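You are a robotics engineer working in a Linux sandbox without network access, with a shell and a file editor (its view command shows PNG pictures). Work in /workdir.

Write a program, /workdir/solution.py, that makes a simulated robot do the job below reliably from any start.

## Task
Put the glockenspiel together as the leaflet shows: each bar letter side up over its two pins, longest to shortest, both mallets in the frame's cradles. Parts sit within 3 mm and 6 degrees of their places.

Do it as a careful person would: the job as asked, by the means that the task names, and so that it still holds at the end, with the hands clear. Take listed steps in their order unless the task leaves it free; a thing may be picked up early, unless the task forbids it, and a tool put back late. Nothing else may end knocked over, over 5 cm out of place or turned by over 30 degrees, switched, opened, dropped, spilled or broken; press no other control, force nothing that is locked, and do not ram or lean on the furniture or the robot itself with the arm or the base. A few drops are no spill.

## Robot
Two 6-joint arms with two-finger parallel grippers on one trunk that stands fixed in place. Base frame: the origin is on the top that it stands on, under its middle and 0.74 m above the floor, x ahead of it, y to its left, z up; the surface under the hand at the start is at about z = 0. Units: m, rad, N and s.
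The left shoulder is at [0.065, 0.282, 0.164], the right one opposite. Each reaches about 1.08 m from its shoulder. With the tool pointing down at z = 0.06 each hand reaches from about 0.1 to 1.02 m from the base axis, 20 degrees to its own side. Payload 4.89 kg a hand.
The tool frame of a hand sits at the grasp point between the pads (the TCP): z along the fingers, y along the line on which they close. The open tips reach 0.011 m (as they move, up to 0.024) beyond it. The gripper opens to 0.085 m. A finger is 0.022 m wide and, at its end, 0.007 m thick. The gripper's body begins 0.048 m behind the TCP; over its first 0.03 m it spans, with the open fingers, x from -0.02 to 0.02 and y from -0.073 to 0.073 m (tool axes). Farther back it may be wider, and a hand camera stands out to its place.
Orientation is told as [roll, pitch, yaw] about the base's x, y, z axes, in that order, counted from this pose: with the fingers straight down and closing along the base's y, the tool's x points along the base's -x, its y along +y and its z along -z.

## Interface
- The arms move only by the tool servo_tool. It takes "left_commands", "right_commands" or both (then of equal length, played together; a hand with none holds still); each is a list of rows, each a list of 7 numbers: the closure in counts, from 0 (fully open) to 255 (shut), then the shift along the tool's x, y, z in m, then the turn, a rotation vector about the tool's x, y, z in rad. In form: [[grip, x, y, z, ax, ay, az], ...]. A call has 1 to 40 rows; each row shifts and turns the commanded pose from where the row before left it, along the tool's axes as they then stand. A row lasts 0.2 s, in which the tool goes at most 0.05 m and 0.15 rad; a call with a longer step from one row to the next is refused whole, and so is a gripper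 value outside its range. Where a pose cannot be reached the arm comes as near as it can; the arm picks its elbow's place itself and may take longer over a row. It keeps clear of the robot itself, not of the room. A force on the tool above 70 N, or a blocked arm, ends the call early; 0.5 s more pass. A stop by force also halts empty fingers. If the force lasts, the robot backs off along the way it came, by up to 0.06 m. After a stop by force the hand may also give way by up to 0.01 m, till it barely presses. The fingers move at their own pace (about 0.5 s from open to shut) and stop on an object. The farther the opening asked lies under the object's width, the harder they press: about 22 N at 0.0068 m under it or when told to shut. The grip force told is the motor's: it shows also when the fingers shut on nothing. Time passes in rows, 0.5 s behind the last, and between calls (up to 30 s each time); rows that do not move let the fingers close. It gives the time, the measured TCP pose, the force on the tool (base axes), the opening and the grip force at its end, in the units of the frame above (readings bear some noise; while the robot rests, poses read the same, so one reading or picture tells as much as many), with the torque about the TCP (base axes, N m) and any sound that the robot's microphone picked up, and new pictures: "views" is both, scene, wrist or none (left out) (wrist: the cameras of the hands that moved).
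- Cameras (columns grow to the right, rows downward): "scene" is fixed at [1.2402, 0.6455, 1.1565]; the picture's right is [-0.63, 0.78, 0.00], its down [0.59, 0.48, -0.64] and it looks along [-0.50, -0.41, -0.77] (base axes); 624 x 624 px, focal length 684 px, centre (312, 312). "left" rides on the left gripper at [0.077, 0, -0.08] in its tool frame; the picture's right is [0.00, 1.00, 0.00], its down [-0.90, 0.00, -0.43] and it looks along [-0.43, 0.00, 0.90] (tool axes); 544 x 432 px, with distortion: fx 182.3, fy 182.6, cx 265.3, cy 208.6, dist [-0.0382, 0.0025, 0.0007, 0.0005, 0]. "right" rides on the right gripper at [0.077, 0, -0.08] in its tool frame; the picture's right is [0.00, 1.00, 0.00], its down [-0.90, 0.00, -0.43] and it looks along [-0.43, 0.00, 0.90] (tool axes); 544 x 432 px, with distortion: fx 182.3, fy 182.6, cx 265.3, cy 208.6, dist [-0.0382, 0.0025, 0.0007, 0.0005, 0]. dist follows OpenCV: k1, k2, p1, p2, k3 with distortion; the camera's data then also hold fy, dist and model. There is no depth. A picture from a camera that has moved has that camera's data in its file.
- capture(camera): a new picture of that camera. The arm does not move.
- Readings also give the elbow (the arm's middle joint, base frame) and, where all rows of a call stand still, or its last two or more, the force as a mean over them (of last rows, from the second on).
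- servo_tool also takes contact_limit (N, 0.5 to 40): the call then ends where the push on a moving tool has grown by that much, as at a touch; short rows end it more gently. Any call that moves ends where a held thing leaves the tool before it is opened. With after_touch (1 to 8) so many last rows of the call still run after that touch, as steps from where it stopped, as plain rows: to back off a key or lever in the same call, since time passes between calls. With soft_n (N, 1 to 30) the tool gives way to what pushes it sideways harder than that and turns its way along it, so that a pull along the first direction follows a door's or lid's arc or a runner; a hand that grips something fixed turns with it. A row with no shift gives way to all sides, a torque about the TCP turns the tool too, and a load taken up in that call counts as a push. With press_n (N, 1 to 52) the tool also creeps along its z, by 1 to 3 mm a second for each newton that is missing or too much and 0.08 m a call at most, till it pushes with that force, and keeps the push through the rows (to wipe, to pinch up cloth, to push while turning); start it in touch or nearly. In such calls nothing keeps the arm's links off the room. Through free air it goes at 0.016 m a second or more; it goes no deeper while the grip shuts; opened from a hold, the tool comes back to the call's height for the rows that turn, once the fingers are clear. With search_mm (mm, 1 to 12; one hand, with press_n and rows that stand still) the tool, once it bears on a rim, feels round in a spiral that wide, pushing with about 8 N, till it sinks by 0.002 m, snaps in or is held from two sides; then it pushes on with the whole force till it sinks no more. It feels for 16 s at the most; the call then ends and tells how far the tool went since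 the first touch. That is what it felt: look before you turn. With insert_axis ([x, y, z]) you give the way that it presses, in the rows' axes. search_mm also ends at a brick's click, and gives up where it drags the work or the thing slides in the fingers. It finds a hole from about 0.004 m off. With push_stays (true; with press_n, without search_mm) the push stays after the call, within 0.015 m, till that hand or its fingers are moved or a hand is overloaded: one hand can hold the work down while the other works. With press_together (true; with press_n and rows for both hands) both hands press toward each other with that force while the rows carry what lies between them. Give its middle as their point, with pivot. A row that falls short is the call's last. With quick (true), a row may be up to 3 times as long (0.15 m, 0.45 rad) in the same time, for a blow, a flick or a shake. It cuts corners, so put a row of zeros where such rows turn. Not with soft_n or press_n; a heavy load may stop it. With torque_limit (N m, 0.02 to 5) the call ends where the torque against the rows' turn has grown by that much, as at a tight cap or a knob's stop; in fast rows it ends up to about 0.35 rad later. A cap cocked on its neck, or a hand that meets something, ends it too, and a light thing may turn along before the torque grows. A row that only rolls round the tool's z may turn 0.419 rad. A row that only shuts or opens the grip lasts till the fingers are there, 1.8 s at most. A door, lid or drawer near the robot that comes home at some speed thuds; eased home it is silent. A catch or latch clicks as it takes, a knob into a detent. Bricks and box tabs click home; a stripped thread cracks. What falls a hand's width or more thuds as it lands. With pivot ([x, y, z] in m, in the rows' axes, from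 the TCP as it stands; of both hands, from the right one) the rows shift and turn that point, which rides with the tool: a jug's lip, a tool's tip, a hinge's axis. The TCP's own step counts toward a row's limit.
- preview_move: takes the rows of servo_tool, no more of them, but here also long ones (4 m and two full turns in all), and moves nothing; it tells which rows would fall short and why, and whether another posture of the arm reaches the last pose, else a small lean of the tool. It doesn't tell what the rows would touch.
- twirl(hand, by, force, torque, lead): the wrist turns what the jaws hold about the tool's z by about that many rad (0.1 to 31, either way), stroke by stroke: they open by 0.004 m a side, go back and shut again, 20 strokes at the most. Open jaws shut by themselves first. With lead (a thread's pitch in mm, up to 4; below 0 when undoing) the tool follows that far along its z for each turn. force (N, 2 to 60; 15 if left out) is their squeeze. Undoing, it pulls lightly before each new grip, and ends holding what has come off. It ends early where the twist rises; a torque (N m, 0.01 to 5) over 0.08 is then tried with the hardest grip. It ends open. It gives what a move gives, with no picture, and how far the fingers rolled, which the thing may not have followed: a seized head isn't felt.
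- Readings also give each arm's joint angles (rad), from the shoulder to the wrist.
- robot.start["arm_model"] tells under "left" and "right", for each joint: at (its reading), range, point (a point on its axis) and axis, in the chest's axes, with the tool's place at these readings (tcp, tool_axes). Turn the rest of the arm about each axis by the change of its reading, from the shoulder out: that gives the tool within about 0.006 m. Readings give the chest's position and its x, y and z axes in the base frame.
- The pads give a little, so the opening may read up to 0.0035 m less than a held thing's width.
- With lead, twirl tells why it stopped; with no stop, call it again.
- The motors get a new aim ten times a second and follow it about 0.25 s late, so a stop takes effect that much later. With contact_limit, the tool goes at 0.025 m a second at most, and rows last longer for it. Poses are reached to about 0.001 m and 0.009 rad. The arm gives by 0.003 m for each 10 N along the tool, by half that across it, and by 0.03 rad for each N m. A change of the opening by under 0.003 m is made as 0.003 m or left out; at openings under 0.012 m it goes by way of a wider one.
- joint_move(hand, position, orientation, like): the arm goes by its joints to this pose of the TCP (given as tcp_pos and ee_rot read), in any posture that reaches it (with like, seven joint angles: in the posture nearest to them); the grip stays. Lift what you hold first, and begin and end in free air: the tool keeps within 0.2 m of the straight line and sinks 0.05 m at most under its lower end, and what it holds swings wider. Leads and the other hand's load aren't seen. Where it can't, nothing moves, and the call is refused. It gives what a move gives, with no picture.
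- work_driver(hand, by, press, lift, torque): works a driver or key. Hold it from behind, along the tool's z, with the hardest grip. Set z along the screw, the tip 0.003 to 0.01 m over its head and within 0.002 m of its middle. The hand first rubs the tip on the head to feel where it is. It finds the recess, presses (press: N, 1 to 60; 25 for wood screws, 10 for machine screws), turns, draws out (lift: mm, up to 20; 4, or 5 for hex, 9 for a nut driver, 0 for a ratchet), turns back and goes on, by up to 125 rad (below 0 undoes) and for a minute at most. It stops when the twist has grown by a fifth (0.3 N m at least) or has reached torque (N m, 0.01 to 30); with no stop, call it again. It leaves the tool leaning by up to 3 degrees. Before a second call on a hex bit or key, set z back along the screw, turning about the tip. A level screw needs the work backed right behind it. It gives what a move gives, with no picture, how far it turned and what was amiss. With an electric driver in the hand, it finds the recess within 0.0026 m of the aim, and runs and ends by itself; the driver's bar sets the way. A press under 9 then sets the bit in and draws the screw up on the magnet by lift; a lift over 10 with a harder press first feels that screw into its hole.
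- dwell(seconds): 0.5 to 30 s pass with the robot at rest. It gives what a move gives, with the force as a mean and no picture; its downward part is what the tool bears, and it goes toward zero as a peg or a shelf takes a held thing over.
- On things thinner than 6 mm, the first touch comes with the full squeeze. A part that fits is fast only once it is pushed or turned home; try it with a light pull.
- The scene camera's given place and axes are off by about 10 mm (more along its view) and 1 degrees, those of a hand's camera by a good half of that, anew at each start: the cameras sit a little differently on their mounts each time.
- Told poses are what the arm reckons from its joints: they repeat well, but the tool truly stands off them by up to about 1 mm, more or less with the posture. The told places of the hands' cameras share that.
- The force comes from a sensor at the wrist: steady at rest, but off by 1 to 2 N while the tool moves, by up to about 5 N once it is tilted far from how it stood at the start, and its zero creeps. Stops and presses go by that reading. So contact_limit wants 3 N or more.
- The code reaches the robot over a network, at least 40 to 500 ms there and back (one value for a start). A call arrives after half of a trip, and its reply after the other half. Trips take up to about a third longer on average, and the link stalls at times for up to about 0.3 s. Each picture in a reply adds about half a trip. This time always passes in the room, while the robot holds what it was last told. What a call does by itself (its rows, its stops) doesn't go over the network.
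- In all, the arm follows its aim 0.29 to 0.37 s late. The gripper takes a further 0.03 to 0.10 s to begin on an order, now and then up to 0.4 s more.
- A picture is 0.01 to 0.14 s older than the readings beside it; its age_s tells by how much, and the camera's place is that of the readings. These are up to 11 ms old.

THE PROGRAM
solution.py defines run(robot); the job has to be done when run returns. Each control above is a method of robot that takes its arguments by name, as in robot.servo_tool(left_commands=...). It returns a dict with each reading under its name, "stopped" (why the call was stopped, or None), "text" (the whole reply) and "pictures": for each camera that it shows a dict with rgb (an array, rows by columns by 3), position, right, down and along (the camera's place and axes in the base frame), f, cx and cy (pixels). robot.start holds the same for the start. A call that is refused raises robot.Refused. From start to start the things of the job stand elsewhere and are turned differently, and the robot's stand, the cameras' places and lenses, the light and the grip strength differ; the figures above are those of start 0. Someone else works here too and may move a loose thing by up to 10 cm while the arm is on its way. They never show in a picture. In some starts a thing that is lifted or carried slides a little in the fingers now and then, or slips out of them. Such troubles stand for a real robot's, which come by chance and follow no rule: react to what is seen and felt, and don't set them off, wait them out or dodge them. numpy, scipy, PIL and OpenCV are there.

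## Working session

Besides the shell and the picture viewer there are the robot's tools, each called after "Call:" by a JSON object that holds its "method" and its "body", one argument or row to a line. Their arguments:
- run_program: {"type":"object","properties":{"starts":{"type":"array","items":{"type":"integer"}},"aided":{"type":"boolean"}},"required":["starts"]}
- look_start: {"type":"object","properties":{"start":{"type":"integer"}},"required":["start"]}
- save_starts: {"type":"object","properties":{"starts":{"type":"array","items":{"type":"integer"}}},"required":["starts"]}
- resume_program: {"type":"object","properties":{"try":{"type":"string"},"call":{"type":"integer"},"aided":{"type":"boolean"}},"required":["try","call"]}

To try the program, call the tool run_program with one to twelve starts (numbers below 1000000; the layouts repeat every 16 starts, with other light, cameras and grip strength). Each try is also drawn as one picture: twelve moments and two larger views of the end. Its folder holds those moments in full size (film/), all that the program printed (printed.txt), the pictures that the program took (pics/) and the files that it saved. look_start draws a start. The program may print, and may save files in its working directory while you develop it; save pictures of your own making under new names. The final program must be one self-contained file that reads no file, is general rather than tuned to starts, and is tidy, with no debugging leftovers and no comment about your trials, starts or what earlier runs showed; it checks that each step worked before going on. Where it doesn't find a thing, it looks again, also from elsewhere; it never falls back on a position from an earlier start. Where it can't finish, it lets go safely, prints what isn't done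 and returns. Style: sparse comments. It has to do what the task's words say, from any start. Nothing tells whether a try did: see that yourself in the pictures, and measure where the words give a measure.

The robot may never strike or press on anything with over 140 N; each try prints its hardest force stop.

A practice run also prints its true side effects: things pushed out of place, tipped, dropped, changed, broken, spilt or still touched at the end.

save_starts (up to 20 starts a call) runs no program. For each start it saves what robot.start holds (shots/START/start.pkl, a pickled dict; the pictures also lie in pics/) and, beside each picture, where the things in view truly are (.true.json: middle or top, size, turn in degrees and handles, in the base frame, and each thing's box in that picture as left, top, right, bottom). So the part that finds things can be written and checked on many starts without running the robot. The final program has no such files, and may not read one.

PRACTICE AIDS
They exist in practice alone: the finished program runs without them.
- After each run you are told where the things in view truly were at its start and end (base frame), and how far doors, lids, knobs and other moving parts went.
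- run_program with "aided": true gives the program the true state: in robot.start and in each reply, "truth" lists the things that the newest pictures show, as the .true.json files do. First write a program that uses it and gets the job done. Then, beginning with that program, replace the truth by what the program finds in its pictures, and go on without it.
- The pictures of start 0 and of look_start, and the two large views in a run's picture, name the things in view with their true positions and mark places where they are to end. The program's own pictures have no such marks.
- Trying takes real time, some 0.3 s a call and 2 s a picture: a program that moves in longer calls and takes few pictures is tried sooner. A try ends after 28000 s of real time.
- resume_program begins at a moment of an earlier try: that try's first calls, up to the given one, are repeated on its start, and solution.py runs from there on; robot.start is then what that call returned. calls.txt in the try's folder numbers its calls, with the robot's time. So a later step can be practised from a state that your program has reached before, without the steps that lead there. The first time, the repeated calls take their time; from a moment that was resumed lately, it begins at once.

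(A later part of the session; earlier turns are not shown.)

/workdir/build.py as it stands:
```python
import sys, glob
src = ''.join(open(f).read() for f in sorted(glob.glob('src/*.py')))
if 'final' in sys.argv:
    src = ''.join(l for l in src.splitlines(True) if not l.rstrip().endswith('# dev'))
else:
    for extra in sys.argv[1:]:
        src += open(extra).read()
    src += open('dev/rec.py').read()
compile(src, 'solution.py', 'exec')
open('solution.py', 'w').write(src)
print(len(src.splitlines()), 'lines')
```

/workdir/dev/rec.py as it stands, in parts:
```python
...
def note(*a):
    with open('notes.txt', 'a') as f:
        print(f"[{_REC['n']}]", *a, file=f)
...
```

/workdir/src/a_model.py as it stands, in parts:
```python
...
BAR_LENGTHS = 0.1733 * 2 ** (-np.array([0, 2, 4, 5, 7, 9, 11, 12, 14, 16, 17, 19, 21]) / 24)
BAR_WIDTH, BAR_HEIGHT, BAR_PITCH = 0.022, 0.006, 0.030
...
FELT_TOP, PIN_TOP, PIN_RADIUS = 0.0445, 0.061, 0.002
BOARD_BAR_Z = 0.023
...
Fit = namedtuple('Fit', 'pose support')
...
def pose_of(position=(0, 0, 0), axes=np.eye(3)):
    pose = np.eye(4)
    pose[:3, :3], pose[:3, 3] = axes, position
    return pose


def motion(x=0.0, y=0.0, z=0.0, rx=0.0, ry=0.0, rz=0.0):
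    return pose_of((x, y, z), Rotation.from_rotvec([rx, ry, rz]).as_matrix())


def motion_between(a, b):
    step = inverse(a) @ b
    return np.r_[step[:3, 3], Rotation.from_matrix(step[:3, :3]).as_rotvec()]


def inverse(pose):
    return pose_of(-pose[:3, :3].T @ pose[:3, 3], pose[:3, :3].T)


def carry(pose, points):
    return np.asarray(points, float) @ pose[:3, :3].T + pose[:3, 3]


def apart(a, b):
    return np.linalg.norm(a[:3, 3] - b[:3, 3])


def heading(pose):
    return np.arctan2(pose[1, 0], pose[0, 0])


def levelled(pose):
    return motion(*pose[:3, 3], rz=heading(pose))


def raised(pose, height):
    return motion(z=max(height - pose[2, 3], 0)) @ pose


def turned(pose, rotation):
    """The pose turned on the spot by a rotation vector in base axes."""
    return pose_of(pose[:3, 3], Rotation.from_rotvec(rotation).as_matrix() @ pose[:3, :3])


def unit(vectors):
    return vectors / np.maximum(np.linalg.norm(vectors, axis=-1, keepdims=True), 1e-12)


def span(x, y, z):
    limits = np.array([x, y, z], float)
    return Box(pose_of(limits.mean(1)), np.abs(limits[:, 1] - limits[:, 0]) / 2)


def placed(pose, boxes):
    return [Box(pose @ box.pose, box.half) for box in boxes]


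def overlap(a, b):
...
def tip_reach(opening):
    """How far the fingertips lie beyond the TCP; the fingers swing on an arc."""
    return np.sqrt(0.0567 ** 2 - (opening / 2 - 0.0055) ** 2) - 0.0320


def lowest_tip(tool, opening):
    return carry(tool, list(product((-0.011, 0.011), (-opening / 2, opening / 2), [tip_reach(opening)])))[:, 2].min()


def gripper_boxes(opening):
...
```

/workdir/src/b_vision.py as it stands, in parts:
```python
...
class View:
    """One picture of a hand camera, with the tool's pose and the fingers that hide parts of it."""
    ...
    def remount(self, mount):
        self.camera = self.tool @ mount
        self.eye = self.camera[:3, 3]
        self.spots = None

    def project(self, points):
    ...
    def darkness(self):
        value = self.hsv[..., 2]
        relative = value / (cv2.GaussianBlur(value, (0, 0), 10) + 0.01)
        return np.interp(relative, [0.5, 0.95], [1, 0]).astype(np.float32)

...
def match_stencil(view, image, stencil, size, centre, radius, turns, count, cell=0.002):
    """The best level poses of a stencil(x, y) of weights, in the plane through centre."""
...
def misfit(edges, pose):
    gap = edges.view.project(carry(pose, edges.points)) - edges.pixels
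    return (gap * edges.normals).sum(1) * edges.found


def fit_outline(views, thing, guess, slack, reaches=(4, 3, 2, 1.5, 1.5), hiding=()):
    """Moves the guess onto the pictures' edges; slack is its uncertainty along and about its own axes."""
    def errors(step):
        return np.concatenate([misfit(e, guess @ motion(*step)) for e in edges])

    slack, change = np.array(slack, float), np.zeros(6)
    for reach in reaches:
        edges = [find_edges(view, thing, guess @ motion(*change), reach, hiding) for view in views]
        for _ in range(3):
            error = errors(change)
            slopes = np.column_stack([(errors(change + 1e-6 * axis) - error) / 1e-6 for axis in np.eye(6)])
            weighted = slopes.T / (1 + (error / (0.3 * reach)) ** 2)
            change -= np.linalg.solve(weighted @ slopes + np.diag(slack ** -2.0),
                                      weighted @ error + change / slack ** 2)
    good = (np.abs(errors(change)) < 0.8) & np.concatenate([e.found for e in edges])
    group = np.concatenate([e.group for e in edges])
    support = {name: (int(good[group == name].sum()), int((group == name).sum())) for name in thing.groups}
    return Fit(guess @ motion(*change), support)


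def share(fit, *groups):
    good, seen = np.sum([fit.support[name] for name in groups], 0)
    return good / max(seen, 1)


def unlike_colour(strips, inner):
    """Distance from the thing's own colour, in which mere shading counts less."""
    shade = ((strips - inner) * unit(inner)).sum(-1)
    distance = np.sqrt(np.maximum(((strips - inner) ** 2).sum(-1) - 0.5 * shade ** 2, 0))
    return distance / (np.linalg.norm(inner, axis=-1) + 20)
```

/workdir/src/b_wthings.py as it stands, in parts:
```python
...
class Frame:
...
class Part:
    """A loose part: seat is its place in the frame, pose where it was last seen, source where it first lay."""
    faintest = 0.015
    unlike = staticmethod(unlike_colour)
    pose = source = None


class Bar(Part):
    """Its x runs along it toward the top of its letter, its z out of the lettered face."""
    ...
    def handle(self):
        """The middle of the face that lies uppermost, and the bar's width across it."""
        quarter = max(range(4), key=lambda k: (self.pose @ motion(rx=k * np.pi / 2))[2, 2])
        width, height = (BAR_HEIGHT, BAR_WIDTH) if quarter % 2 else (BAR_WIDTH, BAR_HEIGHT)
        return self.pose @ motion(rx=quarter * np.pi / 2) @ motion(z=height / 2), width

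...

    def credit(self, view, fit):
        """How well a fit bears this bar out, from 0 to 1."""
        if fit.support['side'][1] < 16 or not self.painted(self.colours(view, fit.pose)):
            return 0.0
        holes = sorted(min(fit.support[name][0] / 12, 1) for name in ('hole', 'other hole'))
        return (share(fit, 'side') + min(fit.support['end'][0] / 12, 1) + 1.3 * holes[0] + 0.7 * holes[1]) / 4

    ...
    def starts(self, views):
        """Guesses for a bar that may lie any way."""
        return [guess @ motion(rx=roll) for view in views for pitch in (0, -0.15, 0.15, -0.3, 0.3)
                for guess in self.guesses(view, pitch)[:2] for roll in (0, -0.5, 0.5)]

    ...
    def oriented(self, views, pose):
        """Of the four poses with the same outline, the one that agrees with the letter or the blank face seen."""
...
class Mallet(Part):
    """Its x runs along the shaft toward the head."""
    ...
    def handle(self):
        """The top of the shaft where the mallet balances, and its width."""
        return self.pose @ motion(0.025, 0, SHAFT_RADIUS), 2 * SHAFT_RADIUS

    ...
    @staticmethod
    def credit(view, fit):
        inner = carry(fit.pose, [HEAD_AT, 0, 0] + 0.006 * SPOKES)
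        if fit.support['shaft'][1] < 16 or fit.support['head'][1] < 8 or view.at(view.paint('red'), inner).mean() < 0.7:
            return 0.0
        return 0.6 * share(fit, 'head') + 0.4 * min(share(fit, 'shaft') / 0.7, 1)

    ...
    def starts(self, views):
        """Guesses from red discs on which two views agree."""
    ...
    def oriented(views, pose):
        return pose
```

```bash
cd /workdir; python - <<'E'
s=open('src/b_wthings.py').read()
s=s.replace('''    """A loose part: seat is its place in the frame, pose where it was last seen, source where it first lay."""''','''    """Seat is its place in the frame, pose where it was measured, lead where to look, source where it first lay."""''').replace("pose = source = None","pose = lead = source = None")
open('src/b_wthings.py','w').write(s)
E
cat > src/c_hand.py <<'E'


# ---------------------------------------------------------------- the hands

DOWN = pose_of(axes=np.diag([-1.0, 1.0, -1.0]))
FULL_OPENING = 0.0852
WRIST_INSET = 0.134


def pointing_down(x, y, z, yaw=0.0):
    return motion(x, y, z, rz=yaw) @ DOWN


def yaw_of(tool):
    return heading(tool @ DOWN)


def told_camera(picture):
    axes = Rotation.from_matrix(np.column_stack([picture['right'], picture['down'], picture['along']]))
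    return pose_of(picture['position'], axes.as_matrix())


class Hand:
    def __init__(self, robot, side):
        self.robot, self.side, self.sign = robot, side, 1 if side == 'left' else -1
        self.base = np.array(robot.start['arm_model'][side]['point'][0][:2])
        self.read(robot.start)
        self.aim, self.grip = self.tool, 0
        self.told_mount = self.mount = inverse(self.tool) @ told_camera(robot.start['pictures'][side])

    def read(self, reply):
        axes = Rotation.from_euler('xyz', reply[f'{self.side}_ee_rot']).as_matrix()
        self.tool = pose_of(reply[f'{self.side}_tcp_pos'], axes) @ DOWN
        self.opening = reply[f'{self.side}_gripper_width']

    def commands(self, steps):
        return {f'{self.side}_commands': [[self.grip, *map(float, step)] for step in steps]}

    def play(self, steps, **options):
        reply = self.robot.servo_tool(**self.commands(steps), views='none', **options)
        self.read(reply)
        return reply['stopped'] is None

    def move(self, *poses, pace=0.04, **options):
        """Goes straight from pose to pose and tells whether it got there."""
        steps = []
        for start, end in zip((self.aim, *poses), poses):
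            way = motion_between(start, end)
            count = int(np.ceil(max(np.linalg.norm(way[:3]) / pace, np.linalg.norm(way[3:]) / 0.14) - 1e-3))
            stations = [start @ motion(*way * k / max(count, 1)) for k in range(count + 1)]
            steps += map(motion_between, stations, stations[1:])
        steps.append(np.zeros(6))
        free = all(self.play(steps[k:k + 40], **options) for k in range(0, len(steps), 40))
        off = motion_between(poses[-1], self.tool)
        arrived = free and np.linalg.norm(off[:3]) < 0.003 and np.linalg.norm(off[3:]) < 0.03
        if free and not arrived: note('   SHORT', np.round(off * 1000, 1), np.round(poses[-1][:3, 3], 3))  # dev
        self.aim = poses[-1] @ motion(*0.3 * off) if arrived else self.tool
        return arrived

    def rise(self, height, pace=0.01):
        return self.move(motion(z=height) @ self.aim, pace=pace)

    def reaches(self, *poses):
        steps = map(motion_between, (self.aim, *poses), poses)
        return 'short' not in self.robot.preview_move(**self.commands(steps))['text']

    def swing(self, pose):
        """How far outward the shoulder turns when the tool points straight down at that place."""
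        ahead, out = (pose[:2, 3] - self.base) * (1, self.sign)
        return np.arctan2(out, ahead) + np.arcsin(min(WRIST_INSET / np.hypot(ahead, out), 1))

    def set_opening(self, width):
        """Takes effect with the next move."""
        self.grip = int(np.clip(round((FULL_OPENING - width) / FULL_OPENING * 255), 0, 255))

    def open_to(self, width):
        self.set_opening(width)
        self.play(np.zeros((3, 6)))

    def holds(self):
        return self.grip == 255 and self.opening > 0.003

    def look(self):
        picture = self.robot.capture(camera=self.side)['pictures'][self.side]
        axes = (told_camera(picture) @ inverse(self.told_mount))[:3, :3]
        return View(picture, pose_of(self.tool[:3, 3], axes), self.mount, self.opening)


def solve_mount(mount, sightings):
    """The camera's true place on the hand, from bars on their board that were fitted in several views."""
    bars = list(dict.fromkeys(bar for _, bar, _ in sightings))
    views = list(dict.fromkeys(view for view, _, _ in sightings))
    seen = [view.project(carry(pose, bar.holes)) for view, bar, pose in sightings]
    first = {bar: motion(*pose[:2, 3], BOARD_BAR_Z, rz=heading(pose)) for _, bar, pose in reversed(sightings)}

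    def errors(x):
        for view in views:
            view.remount(mount @ motion(*x[:6]))
        poses = {bar: first[bar] @ motion(*step[:3], rz=step[3]) for bar, step in zip(bars, x[6:].reshape(-1, 4))}
        gaps = [view.project(carry(poses[bar], bar.holes)) - pixels for (view, bar, _), pixels in zip(sightings, seen)]
        return np.r_[np.ravel(gaps), x[:6] / 0.1, x[8::4] / 0.002]

    rough = least_squares(errors, np.zeros(6 + 4 * len(bars)), loss='soft_l1', f_scale=0.5, x_scale=0.001)
    fine = least_squares(errors, rough.x, loss='cauchy', f_scale=0.3, x_scale=0.001)
    error = np.median(np.abs(errors(fine.x)[:4 * len(sightings)]))
    note('mount', np.round(fine.x[:6] * 1000, 1), len(sightings), round(error, 3), np.round(fine.x[8::4] * 1000, 1))  # dev
    return mount @ motion(*fine.x[:6]), error
E
cat > src/d_job.py <<'E'


# ---------------------------------------------------------------- the job

CRUISE_Z, YAW_LIMIT = 0.11, 2.3
TABLE = span((-1, 1), (-1, 1), (-0.1, 0))
# Places to search from, as x, y outward, z and yaw of the tool.
LOOKOUTS = [(0.46, 0.30, 0.25, 0), (0.50, 0.05, 0.25, 0), (0.48, 0.35, 0.2, 1.57), (0.55, 0.15, 0.2, -1.57),
            (0.38, 0.35, 0.3, 0)]

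# How far a fit may stray from its guess, along and about the thing's own axes.
FAR_SLACK = (0.01, 0.01, 0.01, 0.02, 0.03, 0.1)
NEAR_SLACK = (0.005, 0.005, 0.002, 0.02, 0.03, 0.05)
LOOSE_SLACK = (0.01, 0.01, 0.01, 0.2, 0.1, 0.1)
HELD_SLACK = (0.005, 0.002, 0.002, 0.005, 0.1, 0.02)
FRAME_SLACK = (0.01, 0.01, 0.002, 0.005, 0.005, 0.05)
KNOWN_FRAME_SLACK = (0.003, 0.003, 0.0004, 0.001, 0.002, 0.01)
WIDE_REACHES = (6, 4, 3, 2, 1.5, 1.5)

Grasp = namedtuple('Grasp', 'tool way_out depth width opening')


class Unfinished(Exception):
    pass


class Slipped(Exception):
    pass


def turned_like(pose, other):
    """The pose, end for end if that brings it nearer to the other's heading."""
    return pose if pose[:3, 0] @ other[:3, 0] >= 0 else pose @ motion(rz=np.pi)


def squared(held):
    """A part's pose in the hand once the pads have centred it and turned it to lie along them."""
    across = held[:3, np.abs(held[1, :3]).argmax()]
    return motion(y=-held[1, 3]) @ turned(held, np.cross(across, (0, np.sign(across[1]), 0)))


def rated_fits(views, part, guesses, slack, reaches=(4, 3, 2, 1.5)):
    """Fits of the guesses as (credit, pose), the best first; the credit is that of the two best views."""
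    rated = []
    for guess in guesses:
        fit = fit_outline(views, part, guess, slack, reaches)
        credits = [part.credit(view, Fit(fit.pose, support)) for view, support in zip(views, fit.support)]
        rated.append((np.mean(sorted(credits)[-2:]), fit.pose))
    return sorted(rated, key=lambda entry: -entry[0])


def candidates(view, part):
    """Where one picture seems to show the part lying about level, as (credit, pose)."""
    rated = rated_fits([view], part, part.guesses(view)[:5], FAR_SLACK, (3, 2, 1.5))
    return [(credit, pose) for credit, pose in rated if credit > 0.6 and -0.012 < pose[2, 3] < 0.085]


def bars_on_boards(view, bars):
    rated = [(credit, pose, bar) for bar in bars for credit, pose in candidates(view, bar)
             if abs(pose[2, 3] - BOARD_BAR_Z) < 0.016 and np.linalg.norm((pose[:3, 3] - view.eye)[:2]) < 0.3]
    found = {}
    for credit, pose, bar in sorted(rated, key=lambda entry: -entry[0]):
        if credit > 0.8 and bar not in found and all(apart(pose, other) > 0.025 for other in found.values()):
            found[bar] = turned_like(pose, motion(rz=-np.pi / 2))
    return found


class Job:
    def __init__(self, robot):
        self.hands = self.right, self.left = Hand(robot, 'right'), Hand(robot, 'left')
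        self.frame = Frame()
        self.bars = [Bar(slot) for slot in range(len(BAR_LENGTHS))]
        self.mallets = [Mallet(0), Mallet(1)]
        self.parts = self.bars + self.mallets
        self.home = []

    # ---- getting about

    def middle(self):
        return (0.42, 0.03) if self.frame.pose is None else self.frame.pose[:2, 3]

    def hand_for(self, pose):
        for hand in self.hands:
            if apart(hand.tool, pose) < 0.15:
                return hand
        return self.left if pose[1, 3] > self.middle()[1] + 0.03 else self.right

    def route(self, start, goal):
        """Up, forward of the leaflet, across and down. Coming from the side, the hand turns before the frame."""
        turn = yaw_of(goal) - yaw_of(start)
        if apart(start, goal) < 0.045 and abs(turn) < 0.3:
            return [goal]
        front, middle = self.middle()
        ends = [raised(pose, CRUISE_Z) for pose in (start, goal)]
        first, last = (motion(max(front - pose[0, 3], 0)) @ pose for pose in ends)
        way, outside = (last - first)[:3, 3], abs(first[1, 3] - middle) - 0.25
        if 0 < outside < abs(way[1]):
            way = way * outside / abs(way[1])
        halfway = motion(*way / 2) @ turned(first, (0, 0, turn / 2))
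        return [ends[0], first, halfway, pose_of(first[:3, 3] + way, last[:3, :3]), last, ends[1], goal]

    def park(self, hand):
        """High up rather than far out, where the shoulder would swing into the leaflet."""
        goal = pointing_down(0.48, 0.32 * hand.sign, 0.5)
        if apart(hand.aim, goal) > 0.02:
            hand.move(*self.route(hand.aim, goal))

    def travel(self, hand, goal):
        self.park(self.right if hand is self.left else self.left)
        return hand.move(*self.route(hand.aim, goal))

    def look_from(self, hand, goal):
        self.travel(hand, goal)
        return hand.look()

    def obstacles(self, but):
        return [box for part in self.parts if part is not but and part.pose is not None
                for box in placed(part.pose, part.boxes)]

    # ---- the cameras and the frame

    def calibrate(self, hand):
        """Finds the bars on the hand's side and, from several views of them, how its camera sits."""
        for x, y, z, yaw in LOOKOUTS:
            view = self.look_from(hand, pointing_down(x, y * hand.sign, z, yaw))
            found = {bar: pose for bar, pose in bars_on_boards(view, self.bars).items() if pose[1, 3] * hand.sign > 0.1}
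            if len(found) < 3:
                continue
            views, sightings = [view], [(view, bar, pose) for bar, pose in found.items()]
            x, y, _ = np.median([pose[:3, 3] for pose in found.values()], 0)
            for ahead, inward, yaw in ((0, 0.12, hand.sign), (0.03, 0.09, 0), (0, 0.09, -hand.sign)):
                goal = pointing_down(min(x + ahead, 0.5), y - inward * hand.sign, CRUISE_Z, yaw * np.pi / 2)
                views.append(self.look_from(hand, goal))
                sightings += [(views[-1], bar, pose) for bar, pose in bars_on_boards(views[-1], found).items()
                              if apart(pose, found[bar]) < 0.035]
            mount, error = solve_mount(hand.mount, sightings)
            if error < 0.3 and len(sightings) >= 10:
                hand.mount = mount
                for view in views:
                    view.remount(mount)
                    for bar, pose in bars_on_boards(view, self.bars).items():
                        if pose[1, 3] * hand.sign > 0.1 and abs(pose[2, 3] - BOARD_BAR_Z) < 0.005:
                            bar.pose = bar.lead = levelled(pose)
                return
        raise Unfinished(f'the {hand.side} hand finds no bars to set its camera by')

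    def set_frame(self, pose):
        self.frame.pose = motion(*pose[:2, 3], rz=heading(pose))
        for part in self.home:
            part.pose = self.frame.pose @ part.seat

    def frame_guesses(self, view):
        """From the dark felts while they show, and from the bars that already lie on them."""
        guesses = match_stencil(view, view.darkness(), self.frame.stencil, 0.22, np.r_[0.44, view.eye[1], FELT_TOP],
                                0.22, np.radians(np.arange(-40, 41, 2)), 4)
        for bar in self.bars:
            if bar in self.home:
                guesses += [turned_like(pose, bar.seat) @ inverse(bar.seat) for _, pose in candidates(view, bar)[:1]]
        return [motion(*pose[:2, 3], rz=heading(pose)) for pose in guesses]

    def find_frame(self):
        for x, y in ((0.5, self.middle()[1]), (0.5, 0.14), (0.5, -0.08), (0.56, 0.25), (0.56, -0.2)):
            view = self.look_from(self.hand_for(motion(x, y, 0.1)), pointing_down(x, y, 0.22))
            fits = [fit_outline([view], self.frame, guess, FRAME_SLACK,
                                hiding=[box for part in self.home for box in placed(guess @ part.seat, part.boxes)])
                    for guess in self.frame_guesses(view)]
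            note('frame', [(np.round(f.pose[:3, 3], 4).tolist(), round(heading(f.pose), 3), f.support) for f in fits][:3])  # dev
            fits = [fit for fit in fits if share(fit.support[0], 'cradle') > 0.6 and share(fit.support[0], 'felt', 'pin') > 0.5]
            if fits:
                self.set_frame(max(fits, key=lambda fit: share(fit.support[0], *self.frame.groups)).pose)
                return view
        raise Unfinished('the frame is not to be found')

    def refit_frame(self, view, hiding):
        """Corrects the frame's pose from a close view and tells whether the frame is still there."""
        fit = fit_outline([view], self.frame, self.frame.pose, KNOWN_FRAME_SLACK, hiding=hiding)
        note('  refit', np.round(motion_between(self.frame.pose, fit.pose) * 1000, 1), fit.support)  # dev
        if share(fit.support[0], 'pin') < 0.4:
            return False
        self.set_frame(fit.pose)
        return True

    # ---- finding a part

    def glance(self, bar):
        """Measures a bar that still lies level where it was; gives the hand that is then over it."""
        hand = self.hand_for(bar.pose)
        grasp = self.plan_grasp(hand, bar)
        hand.set_opening(BAR_WIDTH + 0.014)
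        view = self.look_from(hand, raised(grasp.tool, bar.pose[2, 3] + 0.062))
        credit, pose = rated_fits([view], bar, [bar.pose], NEAR_SLACK, WIDE_REACHES)[0]
        note('  glance', round(credit, 2), np.round(motion_between(bar.pose, pose) * 1000, 1))  # dev
        if credit < 0.8 or pose[2, 2] < np.cos(0.06):
            return None
        bar.pose = bar.oriented([view], levelled(pose))
        return hand

    def survey(self, part, lead):
        """Looks at a place from three sides for the part, however it lies; gives the hand that found it."""
        hand = self.hand_for(lead)
        hand.set_opening(FULL_OPENING)
        x, y = np.clip(lead[:2, 3], (0.37, -0.42), (0.6, 0.42))
        yaws = sorted((-np.pi / 2, 0, np.pi / 2), reverse=yaw_of(hand.aim) > 0)
        views = [self.look_from(hand, pointing_down(x, y, 0.13, yaw)) for yaw in yaws]
        rated = [(credit, pose) for credit, pose in rated_fits(views, part, part.starts(views), LOOSE_SLACK)
                 if credit > 0.75 and not self.taken(pose)]
        note('  survey', part.name, [(round(c, 2), np.round(p[:3, 3], 4).tolist(), round(heading(p), 3), round(p[2, 0], 3), round(p[2, 1], 2)) for c, p in rated[:3]])  # dev
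        if not rated:
            return None
        seat, (best, pose) = self.frame.pose @ part.seat, rated[0]
        rivals = [other for credit, other in rated if credit > best - 0.15 and apart(other, pose) > 0.02]
        part.pose = max((part.oriented(views, pose) for pose in [pose] + rivals[:1]),
                        key=lambda pose: pose[:3, 0] @ seat[:3, 0])
        return hand

    def taken(self, pose):
        return any(apart(pose, part.pose) < 0.012 and abs(pose[:3, 0] @ part.pose[:3, 0]) > 0.98 for part in self.home)

    def leads(self, part):
        if part.lead is not None:
            yield part.lead
        for (x, y, z, yaw), hand in product(LOOKOUTS, self.hands):
            hand.set_opening(FULL_OPENING)
            view = self.look_from(hand, pointing_down(x, y * hand.sign, z, yaw))
            poses = [pose for _, pose in candidates(view, part) if not self.taken(pose)]
            note('  search', part.name, [np.round(p[:3, 3], 3).tolist() for p in poses])  # dev
            yield from poses[:1]

    def locate(self, part):
        """Measures the part from close by, searching for it if need be; gives the hand that is then over it."""
        if part in self.bars and part.pose is not None:
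            hand = self.glance(part)
            if hand:
                return hand
            self.find_frame()
        part.pose = None
        return next(filter(None, (self.survey(part, lead) for lead in self.leads(part))), None)

    def is_home(self, part):
        seat = self.frame.pose @ part.seat
        off = motion_between(seat, part.pose)
        note('  home?', np.round(off * 1000, 1))  # dev
        return (np.linalg.norm(off[:2]) < 0.0025 and abs(off[2]) < 0.004 and abs(off[5]) < 0.03
                and part.pose[2, 2] > np.cos(0.08))

    # ---- handling a part

    def plan_grasp(self, hand, part, attempt=0):
        """The deepest hold for which the open fingers are clear of all that is known, within the arm's reach."""
        top, width = part.handle()
        if abs(yaw_of(top @ motion(rx=np.pi))) > YAW_LIMIT:
            top = top @ motion(rz=np.pi)
        # Leaning inward along the part keeps the shoulder back from the leaflet.
        lean = np.clip(1.3 * (hand.swing(top) - 0.2), 0, 0.38) * -hand.sign * top[1, 0]
        wrist = motion(z=tip_reach(width), rx=np.pi)
        obstacles = self.obstacles(part) + placed(self.frame.pose, self.frame.boxes) + [TABLE]
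        offsets = np.roll([0, 0.012, -0.012, 0.024, -0.024], -attempt)
        holds = [(top @ motion(along, 0, 0.011 * abs(np.sin(lean)) - depth, ry=lean), depth, width + room)
                 for depth, along, room in product(part.depths, offsets, (0.014, 0.008))]
        tips, depth, opening = next((hold for hold in holds if not any(
            overlap(a, b) for a, b in product(placed(hold[0] @ wrist, gripper_boxes(hold[2])), obstacles))), holds[0])
        # Close to its base the arm only reaches down with the tool tipped away from it.
        radial = np.r_[tips[:2, 3] - hand.base, 0]
        for tilt in np.arange(0, 0.3, 0.04):
            tool = turned(tips, np.cross((0, 0, tilt), unit(radial))) @ wrist
            if np.linalg.norm(radial) > 0.3 or hand.reaches(*self.route(hand.aim, motion(z=-0.003) @ tool)):
                break
        note('  grasp', hand.side, round(lean, 2), tilt, depth, opening, np.round(motion_between(top, tips)[0], 3))  # dev
        return Grasp(tool, top[:3, 2], depth, width, opening)

    def pick(self, hand, part, attempt):
        """Gives the part's pose in the hand, or None if the fingers did not get it."""
        grasp = self.plan_grasp(hand, part, attempt)
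        above = motion(*0.025 * grasp.way_out) @ grasp.tool
        hand.set_opening(grasp.opening)
        if not self.travel(hand, above):
            return None
        if not hand.move(grasp.tool, pace=0.004, contact_limit=5):
            note('  blocked', hand.tool[2, 3] - grasp.tool[2, 3])  # dev
            hand.rise(0.002)
        if apart(hand.aim, grasp.tool) < grasp.depth - 0.002:
            hand.open_to(0)
            if hand.holds() and abs(hand.opening - grasp.width) < 0.0035:
                return squared(inverse(hand.tool) @ part.pose)
            hand.open_to(grasp.opening)
        hand.move(above, pace=0.01)
        return None

    def bring(self, hand, goal):
        arrived = hand.holds() and self.travel(hand, goal)
        if not hand.holds():
            raise Slipped
        return arrived

    @staticmethod
    def refit_held(view, part, held):
        """Where the part is in the hand now; it may have slid."""
        pose = view.tool @ held
        rated = rated_fits([view], part, [pose], HELD_SLACK, (8,) + WIDE_REACHES)
        if rated[0][0] < 0.85:
            slides = product((-0.005, 0, 0.005), (0, -0.004, -0.008, -0.012), (-0.15, 0, 0.15))
            rated += rated_fits([view], part, [pose @ motion(x, 0, z, ry=pitch) for x, z, pitch in slides], HELD_SLACK)
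        credit, found = max(rated, key=lambda entry: entry[0])
        note('  held', round(credit, 2), np.round(motion_between(pose, found) * 1000, 1))  # dev
        return inverse(view.tool) @ found if credit > 0.55 else held

    def at_seat(self, hand, part, held, lift, tip_floor):
        """The tool's pose with the part lift over its seat, or as much higher as keeps the fingertips off tip_floor."""
        tool = motion(z=lift) @ self.frame.pose @ part.seat @ inverse(held)
        return motion(z=max(tip_floor - lowest_tip(tool, hand.opening), 0)) @ tool

    def place(self, hand, part, held):
        """Lines the part up over its seat by sight and lowers it in. If it will not go in, it is put back."""
        for _ in range(5):
            self.bring(hand, self.at_seat(hand, part, held, 0.026, PIN_TOP + 0.002))
            view = hand.look()
            held = self.refit_held(view, part, held)
            if not self.refit_frame(view, self.obstacles(part) + placed(view.tool @ held, part.boxes)):
                break
            above = self.at_seat(hand, part, held, 0.026, PIN_TOP + 0.002)
            if apart(above, hand.aim) > 0.003 or not self.bring(hand, above):
                continue
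            touched = not hand.move(self.at_seat(hand, part, held, 0.0005, part.tip_floor), pace=0.003, contact_limit=4)
            if not hand.holds():
                raise Slipped
            seat = self.frame.pose @ part.seat
            if touched: note('  touch', round(((hand.tool @ held)[2, 3] - seat[2, 3]) * 1000, 1))  # dev
            if not touched or (hand.tool @ held)[2, 3] - seat[2, 3] < part.entered:
                # Bars lie close: the finger beside the last one stays nearly put while the other opens.
                aside = motion(y=0.001 * (self.frame.pose[:3, 1] @ hand.aim[:3, 1]))
                hand.set_opening(hand.opening + part.slacken)
                hand.move(motion(z=0.001 * touched) @ hand.aim @ aside)
                hand.rise(0.02)
                part.pose = part.lead = seat
                return
        self.set_down(hand, part, held)
        self.find_frame()

    def set_down(self, hand, part, held):
        """Lays the part where it first lay."""
        self.bring(hand, motion(z=0.03) @ part.source @ inverse(held))
        self.let_go(hand)
        part.pose, part.lead = None, part.source

    @staticmethod
    def let_go(hand):
        """Lowers what the hand holds until it is borne, then opens."""
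        down = motion(z=-lowest_tip(hand.aim, hand.opening)) @ hand.aim
        hand.move(down, pace=0.003, contact_limit=4)
        hand.rise(0.001)
        hand.open_to(hand.opening + 0.008)
        hand.rise(0.03)

    def install(self, part):
        note(part.name)  # dev
        failed_picks = 0
        for tries_left in range(6, -1, -1):
            hand = self.locate(part)
            if hand is None:
                return
            part.lead = part.pose
            if self.is_home(part):
                self.home.append(part)
                return
            if part.source is None:
                part.source = part.pose
            if not tries_left or part.pose[2, 2] < 0.6:
                return
            held = self.pick(hand, part, failed_picks)
            if held is None:
                failed_picks += 1
                continue
            try:
                hand.rise(0.02)
                if abs(yaw_of(self.frame.pose @ part.seat @ inverse(held))) > YAW_LIMIT:
                    self.set_down(hand, part, held)
                else:
                    self.place(hand, part, held)
            except Slipped:
                note('  LOST', hand.opening, hand.tool[:3, 3])  # dev
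                part.pose, part.lead = None, hand.tool

    def do(self):
        for hand in self.hands:
            self.calibrate(hand)
        view = self.find_frame()
        for mallet in self.mallets:
            mallet.lead = next((pose for _, pose in candidates(view, mallet)), None)
        for _ in range(2):
            for part in self.parts:
                if part not in self.home:
                    self.install(part)

    def withdraw(self):
        for hand in self.hands:
            if hand.holds():
                self.let_go(hand)
        for hand in self.hands:
            self.park(hand)


def run(robot):
    job = Job(robot)
    try:
        job.do()
    except (Unfinished, robot.Refused) as reason:
        print(f'Stopped: {reason}')
    finally:
        job.withdraw()
    missing = [part.name for part in job.parts if part not in job.home]
    print(f"Not in place: {', '.join(missing)}." if missing else 'The glockenspiel is together.')
E
python - <<'E'
s=open('/workdir/src/b_vision.py').read()
old=s[s.index("    good = (np.abs(errors(change)) < 0.8)"):s.index("def unlike_colour")]
new='''    pose = guess @ motion(*change)
    return Fit(pose, [support_of(e, pose, thing.groups) for e in edges])


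def support_of(edges, pose, groups):
    """For each group of marks, how many lie on an edge and how many are in sight."""
    good = (np.abs(misfit(edges, pose)) < 0.8) & edges.found
    return {name: (int(good[edges.group == name].sum()), int((edges.group == name).sum())) for name in groups}


def share(support, *groups):
    good, seen = np.sum([support[name] for name in groups], 0)
    return good / max(seen, 1)


'''
open('/workdir/src/b_vision.py','w').write(s.replace(old,new))
s=open('/workdir/src/b_wthings.py').read()
s=s.replace("def credit(self, view, fit):","def credit(self, view, pose, support):").replace("def credit(view, fit):","def credit(view, pose, support):").replace("fit.support","support").replace("fit.pose","pose").replace("share(fit,","share(support,")
open('/workdir/src/b_wthings.py','w').write(s)
s=open('/workdir/src/d_job.py').read()
s=s.replace("part.credit(view, Fit(fit.pose, support))","part.credit(view, fit.pose, support)")
open('/workdir/src/d_job.py','w').write(s)
E
cat > dev/sumr.py <<'E'
"""Short account of runs: oddities in the notes, and what was printed."""
import sys,glob,re
for d in sorted(sum((glob.glob('runs/%03d_start*'%int(k)) if ':' not in k else glob.glob('runs/%03d_start%s'%(int(k.split(':')[0]),k.split(':')[1])) for k in sys.argv[1:]),[]),key=lambda d:(d[5:8],int(d.split('start')[1]))):
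    N=open(d+'/notes.txt').read().splitlines(); odd=[]; cur=''
    for l in N:
        m=re.match(r'\[(\d+)\] ((?:long|short|inner|outer) \w+)',l)
        if m: cur=m[2]; continue
        n=l.split(']')[0][1:]; b=l.split('] ',1)[1].strip(); w=b.split()
        if w[0] in('LOST','SHORT','blocked','search','TEXT','FORCED') or (w[0]=='touch' and 'mallet' not in cur) or (w[0]=='survey' and 'mallet' not in cur) or (w[0] in('glance','held') and float(w[1])<0.8): odd.append(f'{n}:{cur}:{b[:70]}')
        if w[0]=='STOP' and 'changed by as much' not in b and 'left the tool' not in b: odd.append(f'{n}:{b[:120]}')
    print(d[5:],'|',' '.join(open(d+'/printed.txt').read().split())[-300:],'| mount',[l.split('] ')[2].split()[:2] for l in N if 'mount' in l])
    for o in odd[:14]: print('     ',o)
E
python build.py; awk 'length>120 && !/# dev$/ {print FILENAME":"FNR": "length}' src/*.py
```

```text
1133 lines
src/d_job.py:168: 128
```

Call:
{"method": "run_program", "body": {
  "starts": [9,12,3],
  "aided": true
}}

```text
start 9: the program ran to its end; ended at 1710 s after 702 calls; force stops 0; side effects: none; picture: runs/012_start9/film.png
truly, at the start (base frame, m): glockenspiel frame middle [0.434, 0.077, 0.031], turned 85.0 degrees; long red tone bar middle [0.397, -0.268, 0.023], turned 179.0 degrees; long orange tone bar middle [0.358, 0.459, 0.023], turned -174.0 degrees; long yellow tone bar middle [0.541, -0.27, 0.023], turned 179.0 degrees; long green tone bar middle [0.501, 0.473, 0.023], turned -174.0 degrees; long teal tone bar middle [0.301, -0.267, 0.023], turned 179.0 degrees; long blue tone bar middle [0.445, -0.269, 0.023], turned 179.0 degrees; long purple tone bar middle [0.405, 0.464, 0.023], turned -174.0 degrees; short red tone bar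 middle [0.349, -0.267, 0.023], turned 179.0 degrees; short orange tone bar middle [0.262, 0.449, 0.023], turned -174.0 degrees; short yellow tone bar middle [0.589, -0.271, 0.023], turned 179.0 degrees; short green tone bar middle [0.31, 0.454, 0.023], turned -174.0 degrees; short teal tone bar middle [0.453, 0.468, 0.023], turned -174.0 degrees; short blue tone bar middle [0.493, -0.27, 0.023], turned 179.0 degrees; red-headed mallet middle [0.651, 0.086, 0.031], turned 85.0 degrees; red-headed mallet middle [0.614, 0.089, 0.031], turned -95.0 degrees
truly, at the end (base frame, m): glockenspiel frame middle [0.402, 0.081, 0.031], turned 85.0 degrees; long red tone bar middle [0.35, -0.095, 0.048], turned 87.0 degrees; long orange tone bar middle [0.352, -0.064, 0.048], turned 86.0 degrees; long yellow tone bar middle [0.354, -0.036, 0.048], turned 86.0 degrees; long green tone bar middle [0.357, -0.006, 0.048], turned 86.0 degrees; long teal tone bar middle [0.359, 0.024, 0.048], turned 86.0 degrees; long blue tone bar middle [0.362, 0.054, 0.048], turned 85.0 degrees; long purple tone bar middle [0.364, 0.084, 0.048], turned 84.0 degrees; short red tone bar middle [0.367, 0.113, 0.048], turned 85.0 degrees; short orange tone bar middle [0.369, 0.143, 0.048], turned 86.0 degrees; short yellow tone bar middle [0.371, 0.173, 0.048], turned 86.0 degrees; short green tone bar middle [0.374, 0.203, 0.048], turned 85.0 degrees; short teal tone bar middle [0.377, 0.233, 0.048], turned 86.0 degrees; short blue tone bar middle [0.38, 0.262, 0.048], turned 85.0 degrees; red-headed mallet middle [0.652, 0.086, 0.031], turned 86.0 degrees; red-headed mallet middle [0.487, 0.075, 0.032], turned 86.0 degrees
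Not in place: inner mallet, outer mallet.
cpu 385.3

start 12: the program ran to its end; ended at 1331 s after 599 calls; force stops 0; side effects: none; picture: runs/012_start12/film.png
truly, at the start (base frame, m): glockenspiel frame middle [0.464, 0.073, 0.031], turned 91.0 degrees; long red tone bar middle [0.417, -0.269, 0.023], turned 180.0 degrees; long orange tone bar middle [0.369, 0.463, 0.023], turned -163.0 degrees; long yellow tone bar middle [0.561, -0.269, 0.023], turned 180.0 degrees; long green tone bar middle [0.506, 0.505, 0.023], turned -163.0 degrees; long teal tone bar middle [0.321, -0.269, 0.023], turned 180.0 degrees; long blue tone bar middle [0.465, -0.269, 0.023], turned 180.0 degrees; long purple tone bar middle [0.414, 0.477, 0.023], turned -163.0 degrees; short red tone bar middle [0.369, -0.269, 0.023], turned 180.0 degrees; short orange tone bar middle [0.277, 0.435, 0.023], turned -163.0 degrees; short yellow tone bar middle [0.609, -0.269, 0.023], turned 180.0 degrees; short green tone bar middle [0.323, 0.449, 0.023], turned -163.0 degrees; short teal tone bar middle [0.46, 0.491, 0.023], turned -163.0 degrees; short blue tone bar middle [0.513, -0.269, 0.023], turned 180.0 degrees; red-headed mallet middle [0.653, 0.049, 0.031], turned 99.0 degrees; red-headed mallet middle [0.617, 0.044, 0.031], turned -81.0 degrees
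truly, at the end (base frame, m): glockenspiel frame middle [0.443, 0.075, 0.031], turned 93.0 degrees; long red tone bar middle [0.414, -0.107, 0.048], turned 92.0 degrees; long orange tone bar middle [0.412, -0.076, 0.048], turned 93.0 degrees; long yellow tone bar middle [0.411, -0.047, 0.048], turned 93.0 degrees; long green tone bar middle [0.409, -0.016, 0.048], turned 93.0 degrees; long teal tone bar middle [0.408, 0.013, 0.048], turned 92.0 degrees; long blue tone bar middle [0.407, 0.042, 0.048], turned 93.0 degrees; long purple tone bar middle [0.405, 0.073, 0.048], turned 93.0 degrees; short red tone bar middle [0.404, 0.103, 0.048], turned 92.0 degrees; short orange tone bar middle [0.277, 0.435, 0.023], turned -163.0 degrees; short yellow tone bar middle [0.401, 0.162, 0.048], turned 93.0 degrees; short green tone bar middle [0.4, 0.192, 0.048], turned 93.0 degrees; short teal tone bar middle [0.398, 0.222, 0.048], turned 93.0 degrees; short blue tone bar middle [0.397, 0.252, 0.048], turned 93.0 degrees; red-headed mallet middle [0.528, 0.078, 0.032], turned 92.0 degrees; red-headed mallet middle [0.497, 0.077, 0.032], turned -87.0 degrees
Not in place: short orange bar, outer mallet.
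cpu 312.5

start 3: the program ran to its end; ended at 1132 s after 455 calls; force stops 0; side effects: none; picture: runs/012_start3/film.png
truly, at the start (base frame, m): glockenspiel frame middle [0.449, -0.012, 0.031], turned 90.0 degrees; long red tone bar middle [0.457, -0.355, 0.023], turned -174.0 degrees; long orange tone bar middle [0.397, 0.366, 0.023], turned -176.0 degrees; long yellow tone bar middle [0.6, -0.341, 0.023], turned -174.0 degrees; long green tone bar middle [0.541, 0.376, 0.023], turned -176.0 degrees; long teal tone bar middle [0.361, -0.364, 0.023], turned -174.0 degrees; long blue tone bar middle [0.505, -0.35, 0.023], turned -174.0 degrees; long purple tone bar middle [0.445, 0.369, 0.023], turned -176.0 degrees; short red tone bar middle [0.409, -0.359, 0.023], turned -174.0 degrees; short orange tone bar middle [0.301, 0.36, 0.023], turned -176.0 degrees; short yellow tone bar middle [0.648, -0.336, 0.023], turned -174.0 degrees; short green tone bar middle [0.349, 0.363, 0.023], turned -176.0 degrees; short teal tone bar middle [0.493, 0.373, 0.023], turned -176.0 degrees; short blue tone bar middle [0.552, -0.345, 0.023], turned -174.0 degrees; red-headed mallet middle [0.636, -0.005, 0.031], turned 84.0 degrees; red-headed mallet middle [0.599, -0.001, 0.031], turned -96.0 degrees
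truly, at the end (base frame, m): glockenspiel frame middle [0.46, -0.012, 0.031], turned 91.0 degrees; long red tone bar middle [0.425, -0.192, 0.048], turned 90.0 degrees; long orange tone bar middle [0.424, -0.162, 0.048], turned 91.0 degrees; long yellow tone bar middle [0.424, -0.132, 0.048], turned 90.0 degrees; long green tone bar middle [0.424, -0.101, 0.048], turned 90.0 degrees; long teal tone bar middle [0.423, -0.071, 0.048], turned 91.0 degrees; long blue tone bar middle [0.423, -0.042, 0.048], turned 91.0 degrees; long purple tone bar middle [0.423, -0.011, 0.048], turned 91.0 degrees; short red tone bar middle [0.422, 0.017, 0.048], turned 91.0 degrees; short orange tone bar middle [0.421, 0.048, 0.048], turned 91.0 degrees; short yellow tone bar middle [0.421, 0.077, 0.048], turned 91.0 degrees; short green tone bar middle [0.421, 0.107, 0.048], turned 91.0 degrees; short teal tone bar middle [0.42, 0.137, 0.048], turned 91.0 degrees; short blue tone bar middle [0.42, 0.167, 0.048], turned 91.0 degrees; red-headed mallet middle [0.545, -0.011, 0.032], turned 91.0 degrees; red-headed mallet middle [0.514, -0.011, 0.032], turned -89.0 degrees
Not in place: outer mallet.
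cpu 240.5
```

```bash
cd /workdir; ls; ls runs | tail -20; python dev/sumr.py 12 | head -150
```

```text
build.py
dev
pics
runs
shots
solution.py
src
start0
v
007_start2
007_start4
008_start0
009_start10
009_start11
009_start12
009_start13
009_start14
009_start15
009_start16
009_start18
009_start20
009_start7
009_start8
009_start9
010_start8
011_start9
012_start12
012_start3
012_start9
012_start3 | Not in place: outer mallet. cpu 240.5 | mount [['22', '0.06'], ['20', '0.07']]
012_start9 | Not in place: inner mallet, outer mallet. cpu 385.3 | mount [['21', '0.064'], ['21', '0.075']]
      184:short green:SHORT [-1.8  2.3 -2.   2.   4.  -2. ] [ 0.48 -0.32  0.5 ]
      215:short teal:blocked 0.011314425853548804
      221:short teal:blocked 0.01121086564216825
      227:short teal:blocked 0.01071675030466157
      233:short teal:blocked 0.014500949349875461
      239:short teal:blocked 0.014913917985092992
      483:short teal:glance 0.48 [  2.3   0.1  -0.4  -1.8 -13.9 -55.9]
      493:short teal:survey short teal bar [(np.float64(1.0), [0.3988, 0.2299, 0.048], np.f
012_start12 | Not in place: short orange bar, outer mallet. cpu 312.5 | mount [['21', '0.071'], ['18', '0.082']]
      145:STOP stopped in row 2 (left hand): the arm was blocked (forearm on something outside); the commanded pose is now the mea
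      150:STOP stopped in row 2 (left hand): the arm was blocked (forearm on something outside); the commanded pose is now the mea
      156:STOP stopped in row 2 (left hand): the arm was blocked (forearm on something outside); the commanded pose is now the mea
      161:STOP stopped in row 2 (left hand): the arm was blocked (forearm on something outside); the commanded pose is now the mea
      168:STOP stopped in row 2 (left hand): the arm was blocked (forearm on something outside); the commanded pose is now the mea
      173:STOP stopped in row 2 (left hand): the arm was blocked (forearm on something outside); the commanded pose is now the mea
      218:short teal:touch 14.6
      458:STOP stopped in row 2 (left hand): the arm was blocked (forearm on something outside); the commanded pose is now the mea
      463:STOP stopped in row 2 (left hand): the arm was blocked (forearm on something outside); the commanded pose is now the mea
      469:STOP stopped in row 2 (left hand): the arm was blocked (forearm on something outside); the commanded pose is now the mea
      474:STOP stopped in row 2 (left hand): the arm was blocked (forearm on something outside); the commanded pose is now the mea
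      481:STOP stopped in row 2 (left hand): the arm was blocked (forearm on something outside); the commanded pose is now the mea
      486:STOP stopped in row 2 (left hand): the arm was blocked (forearm on something outside); the commanded pose is now the mea
```

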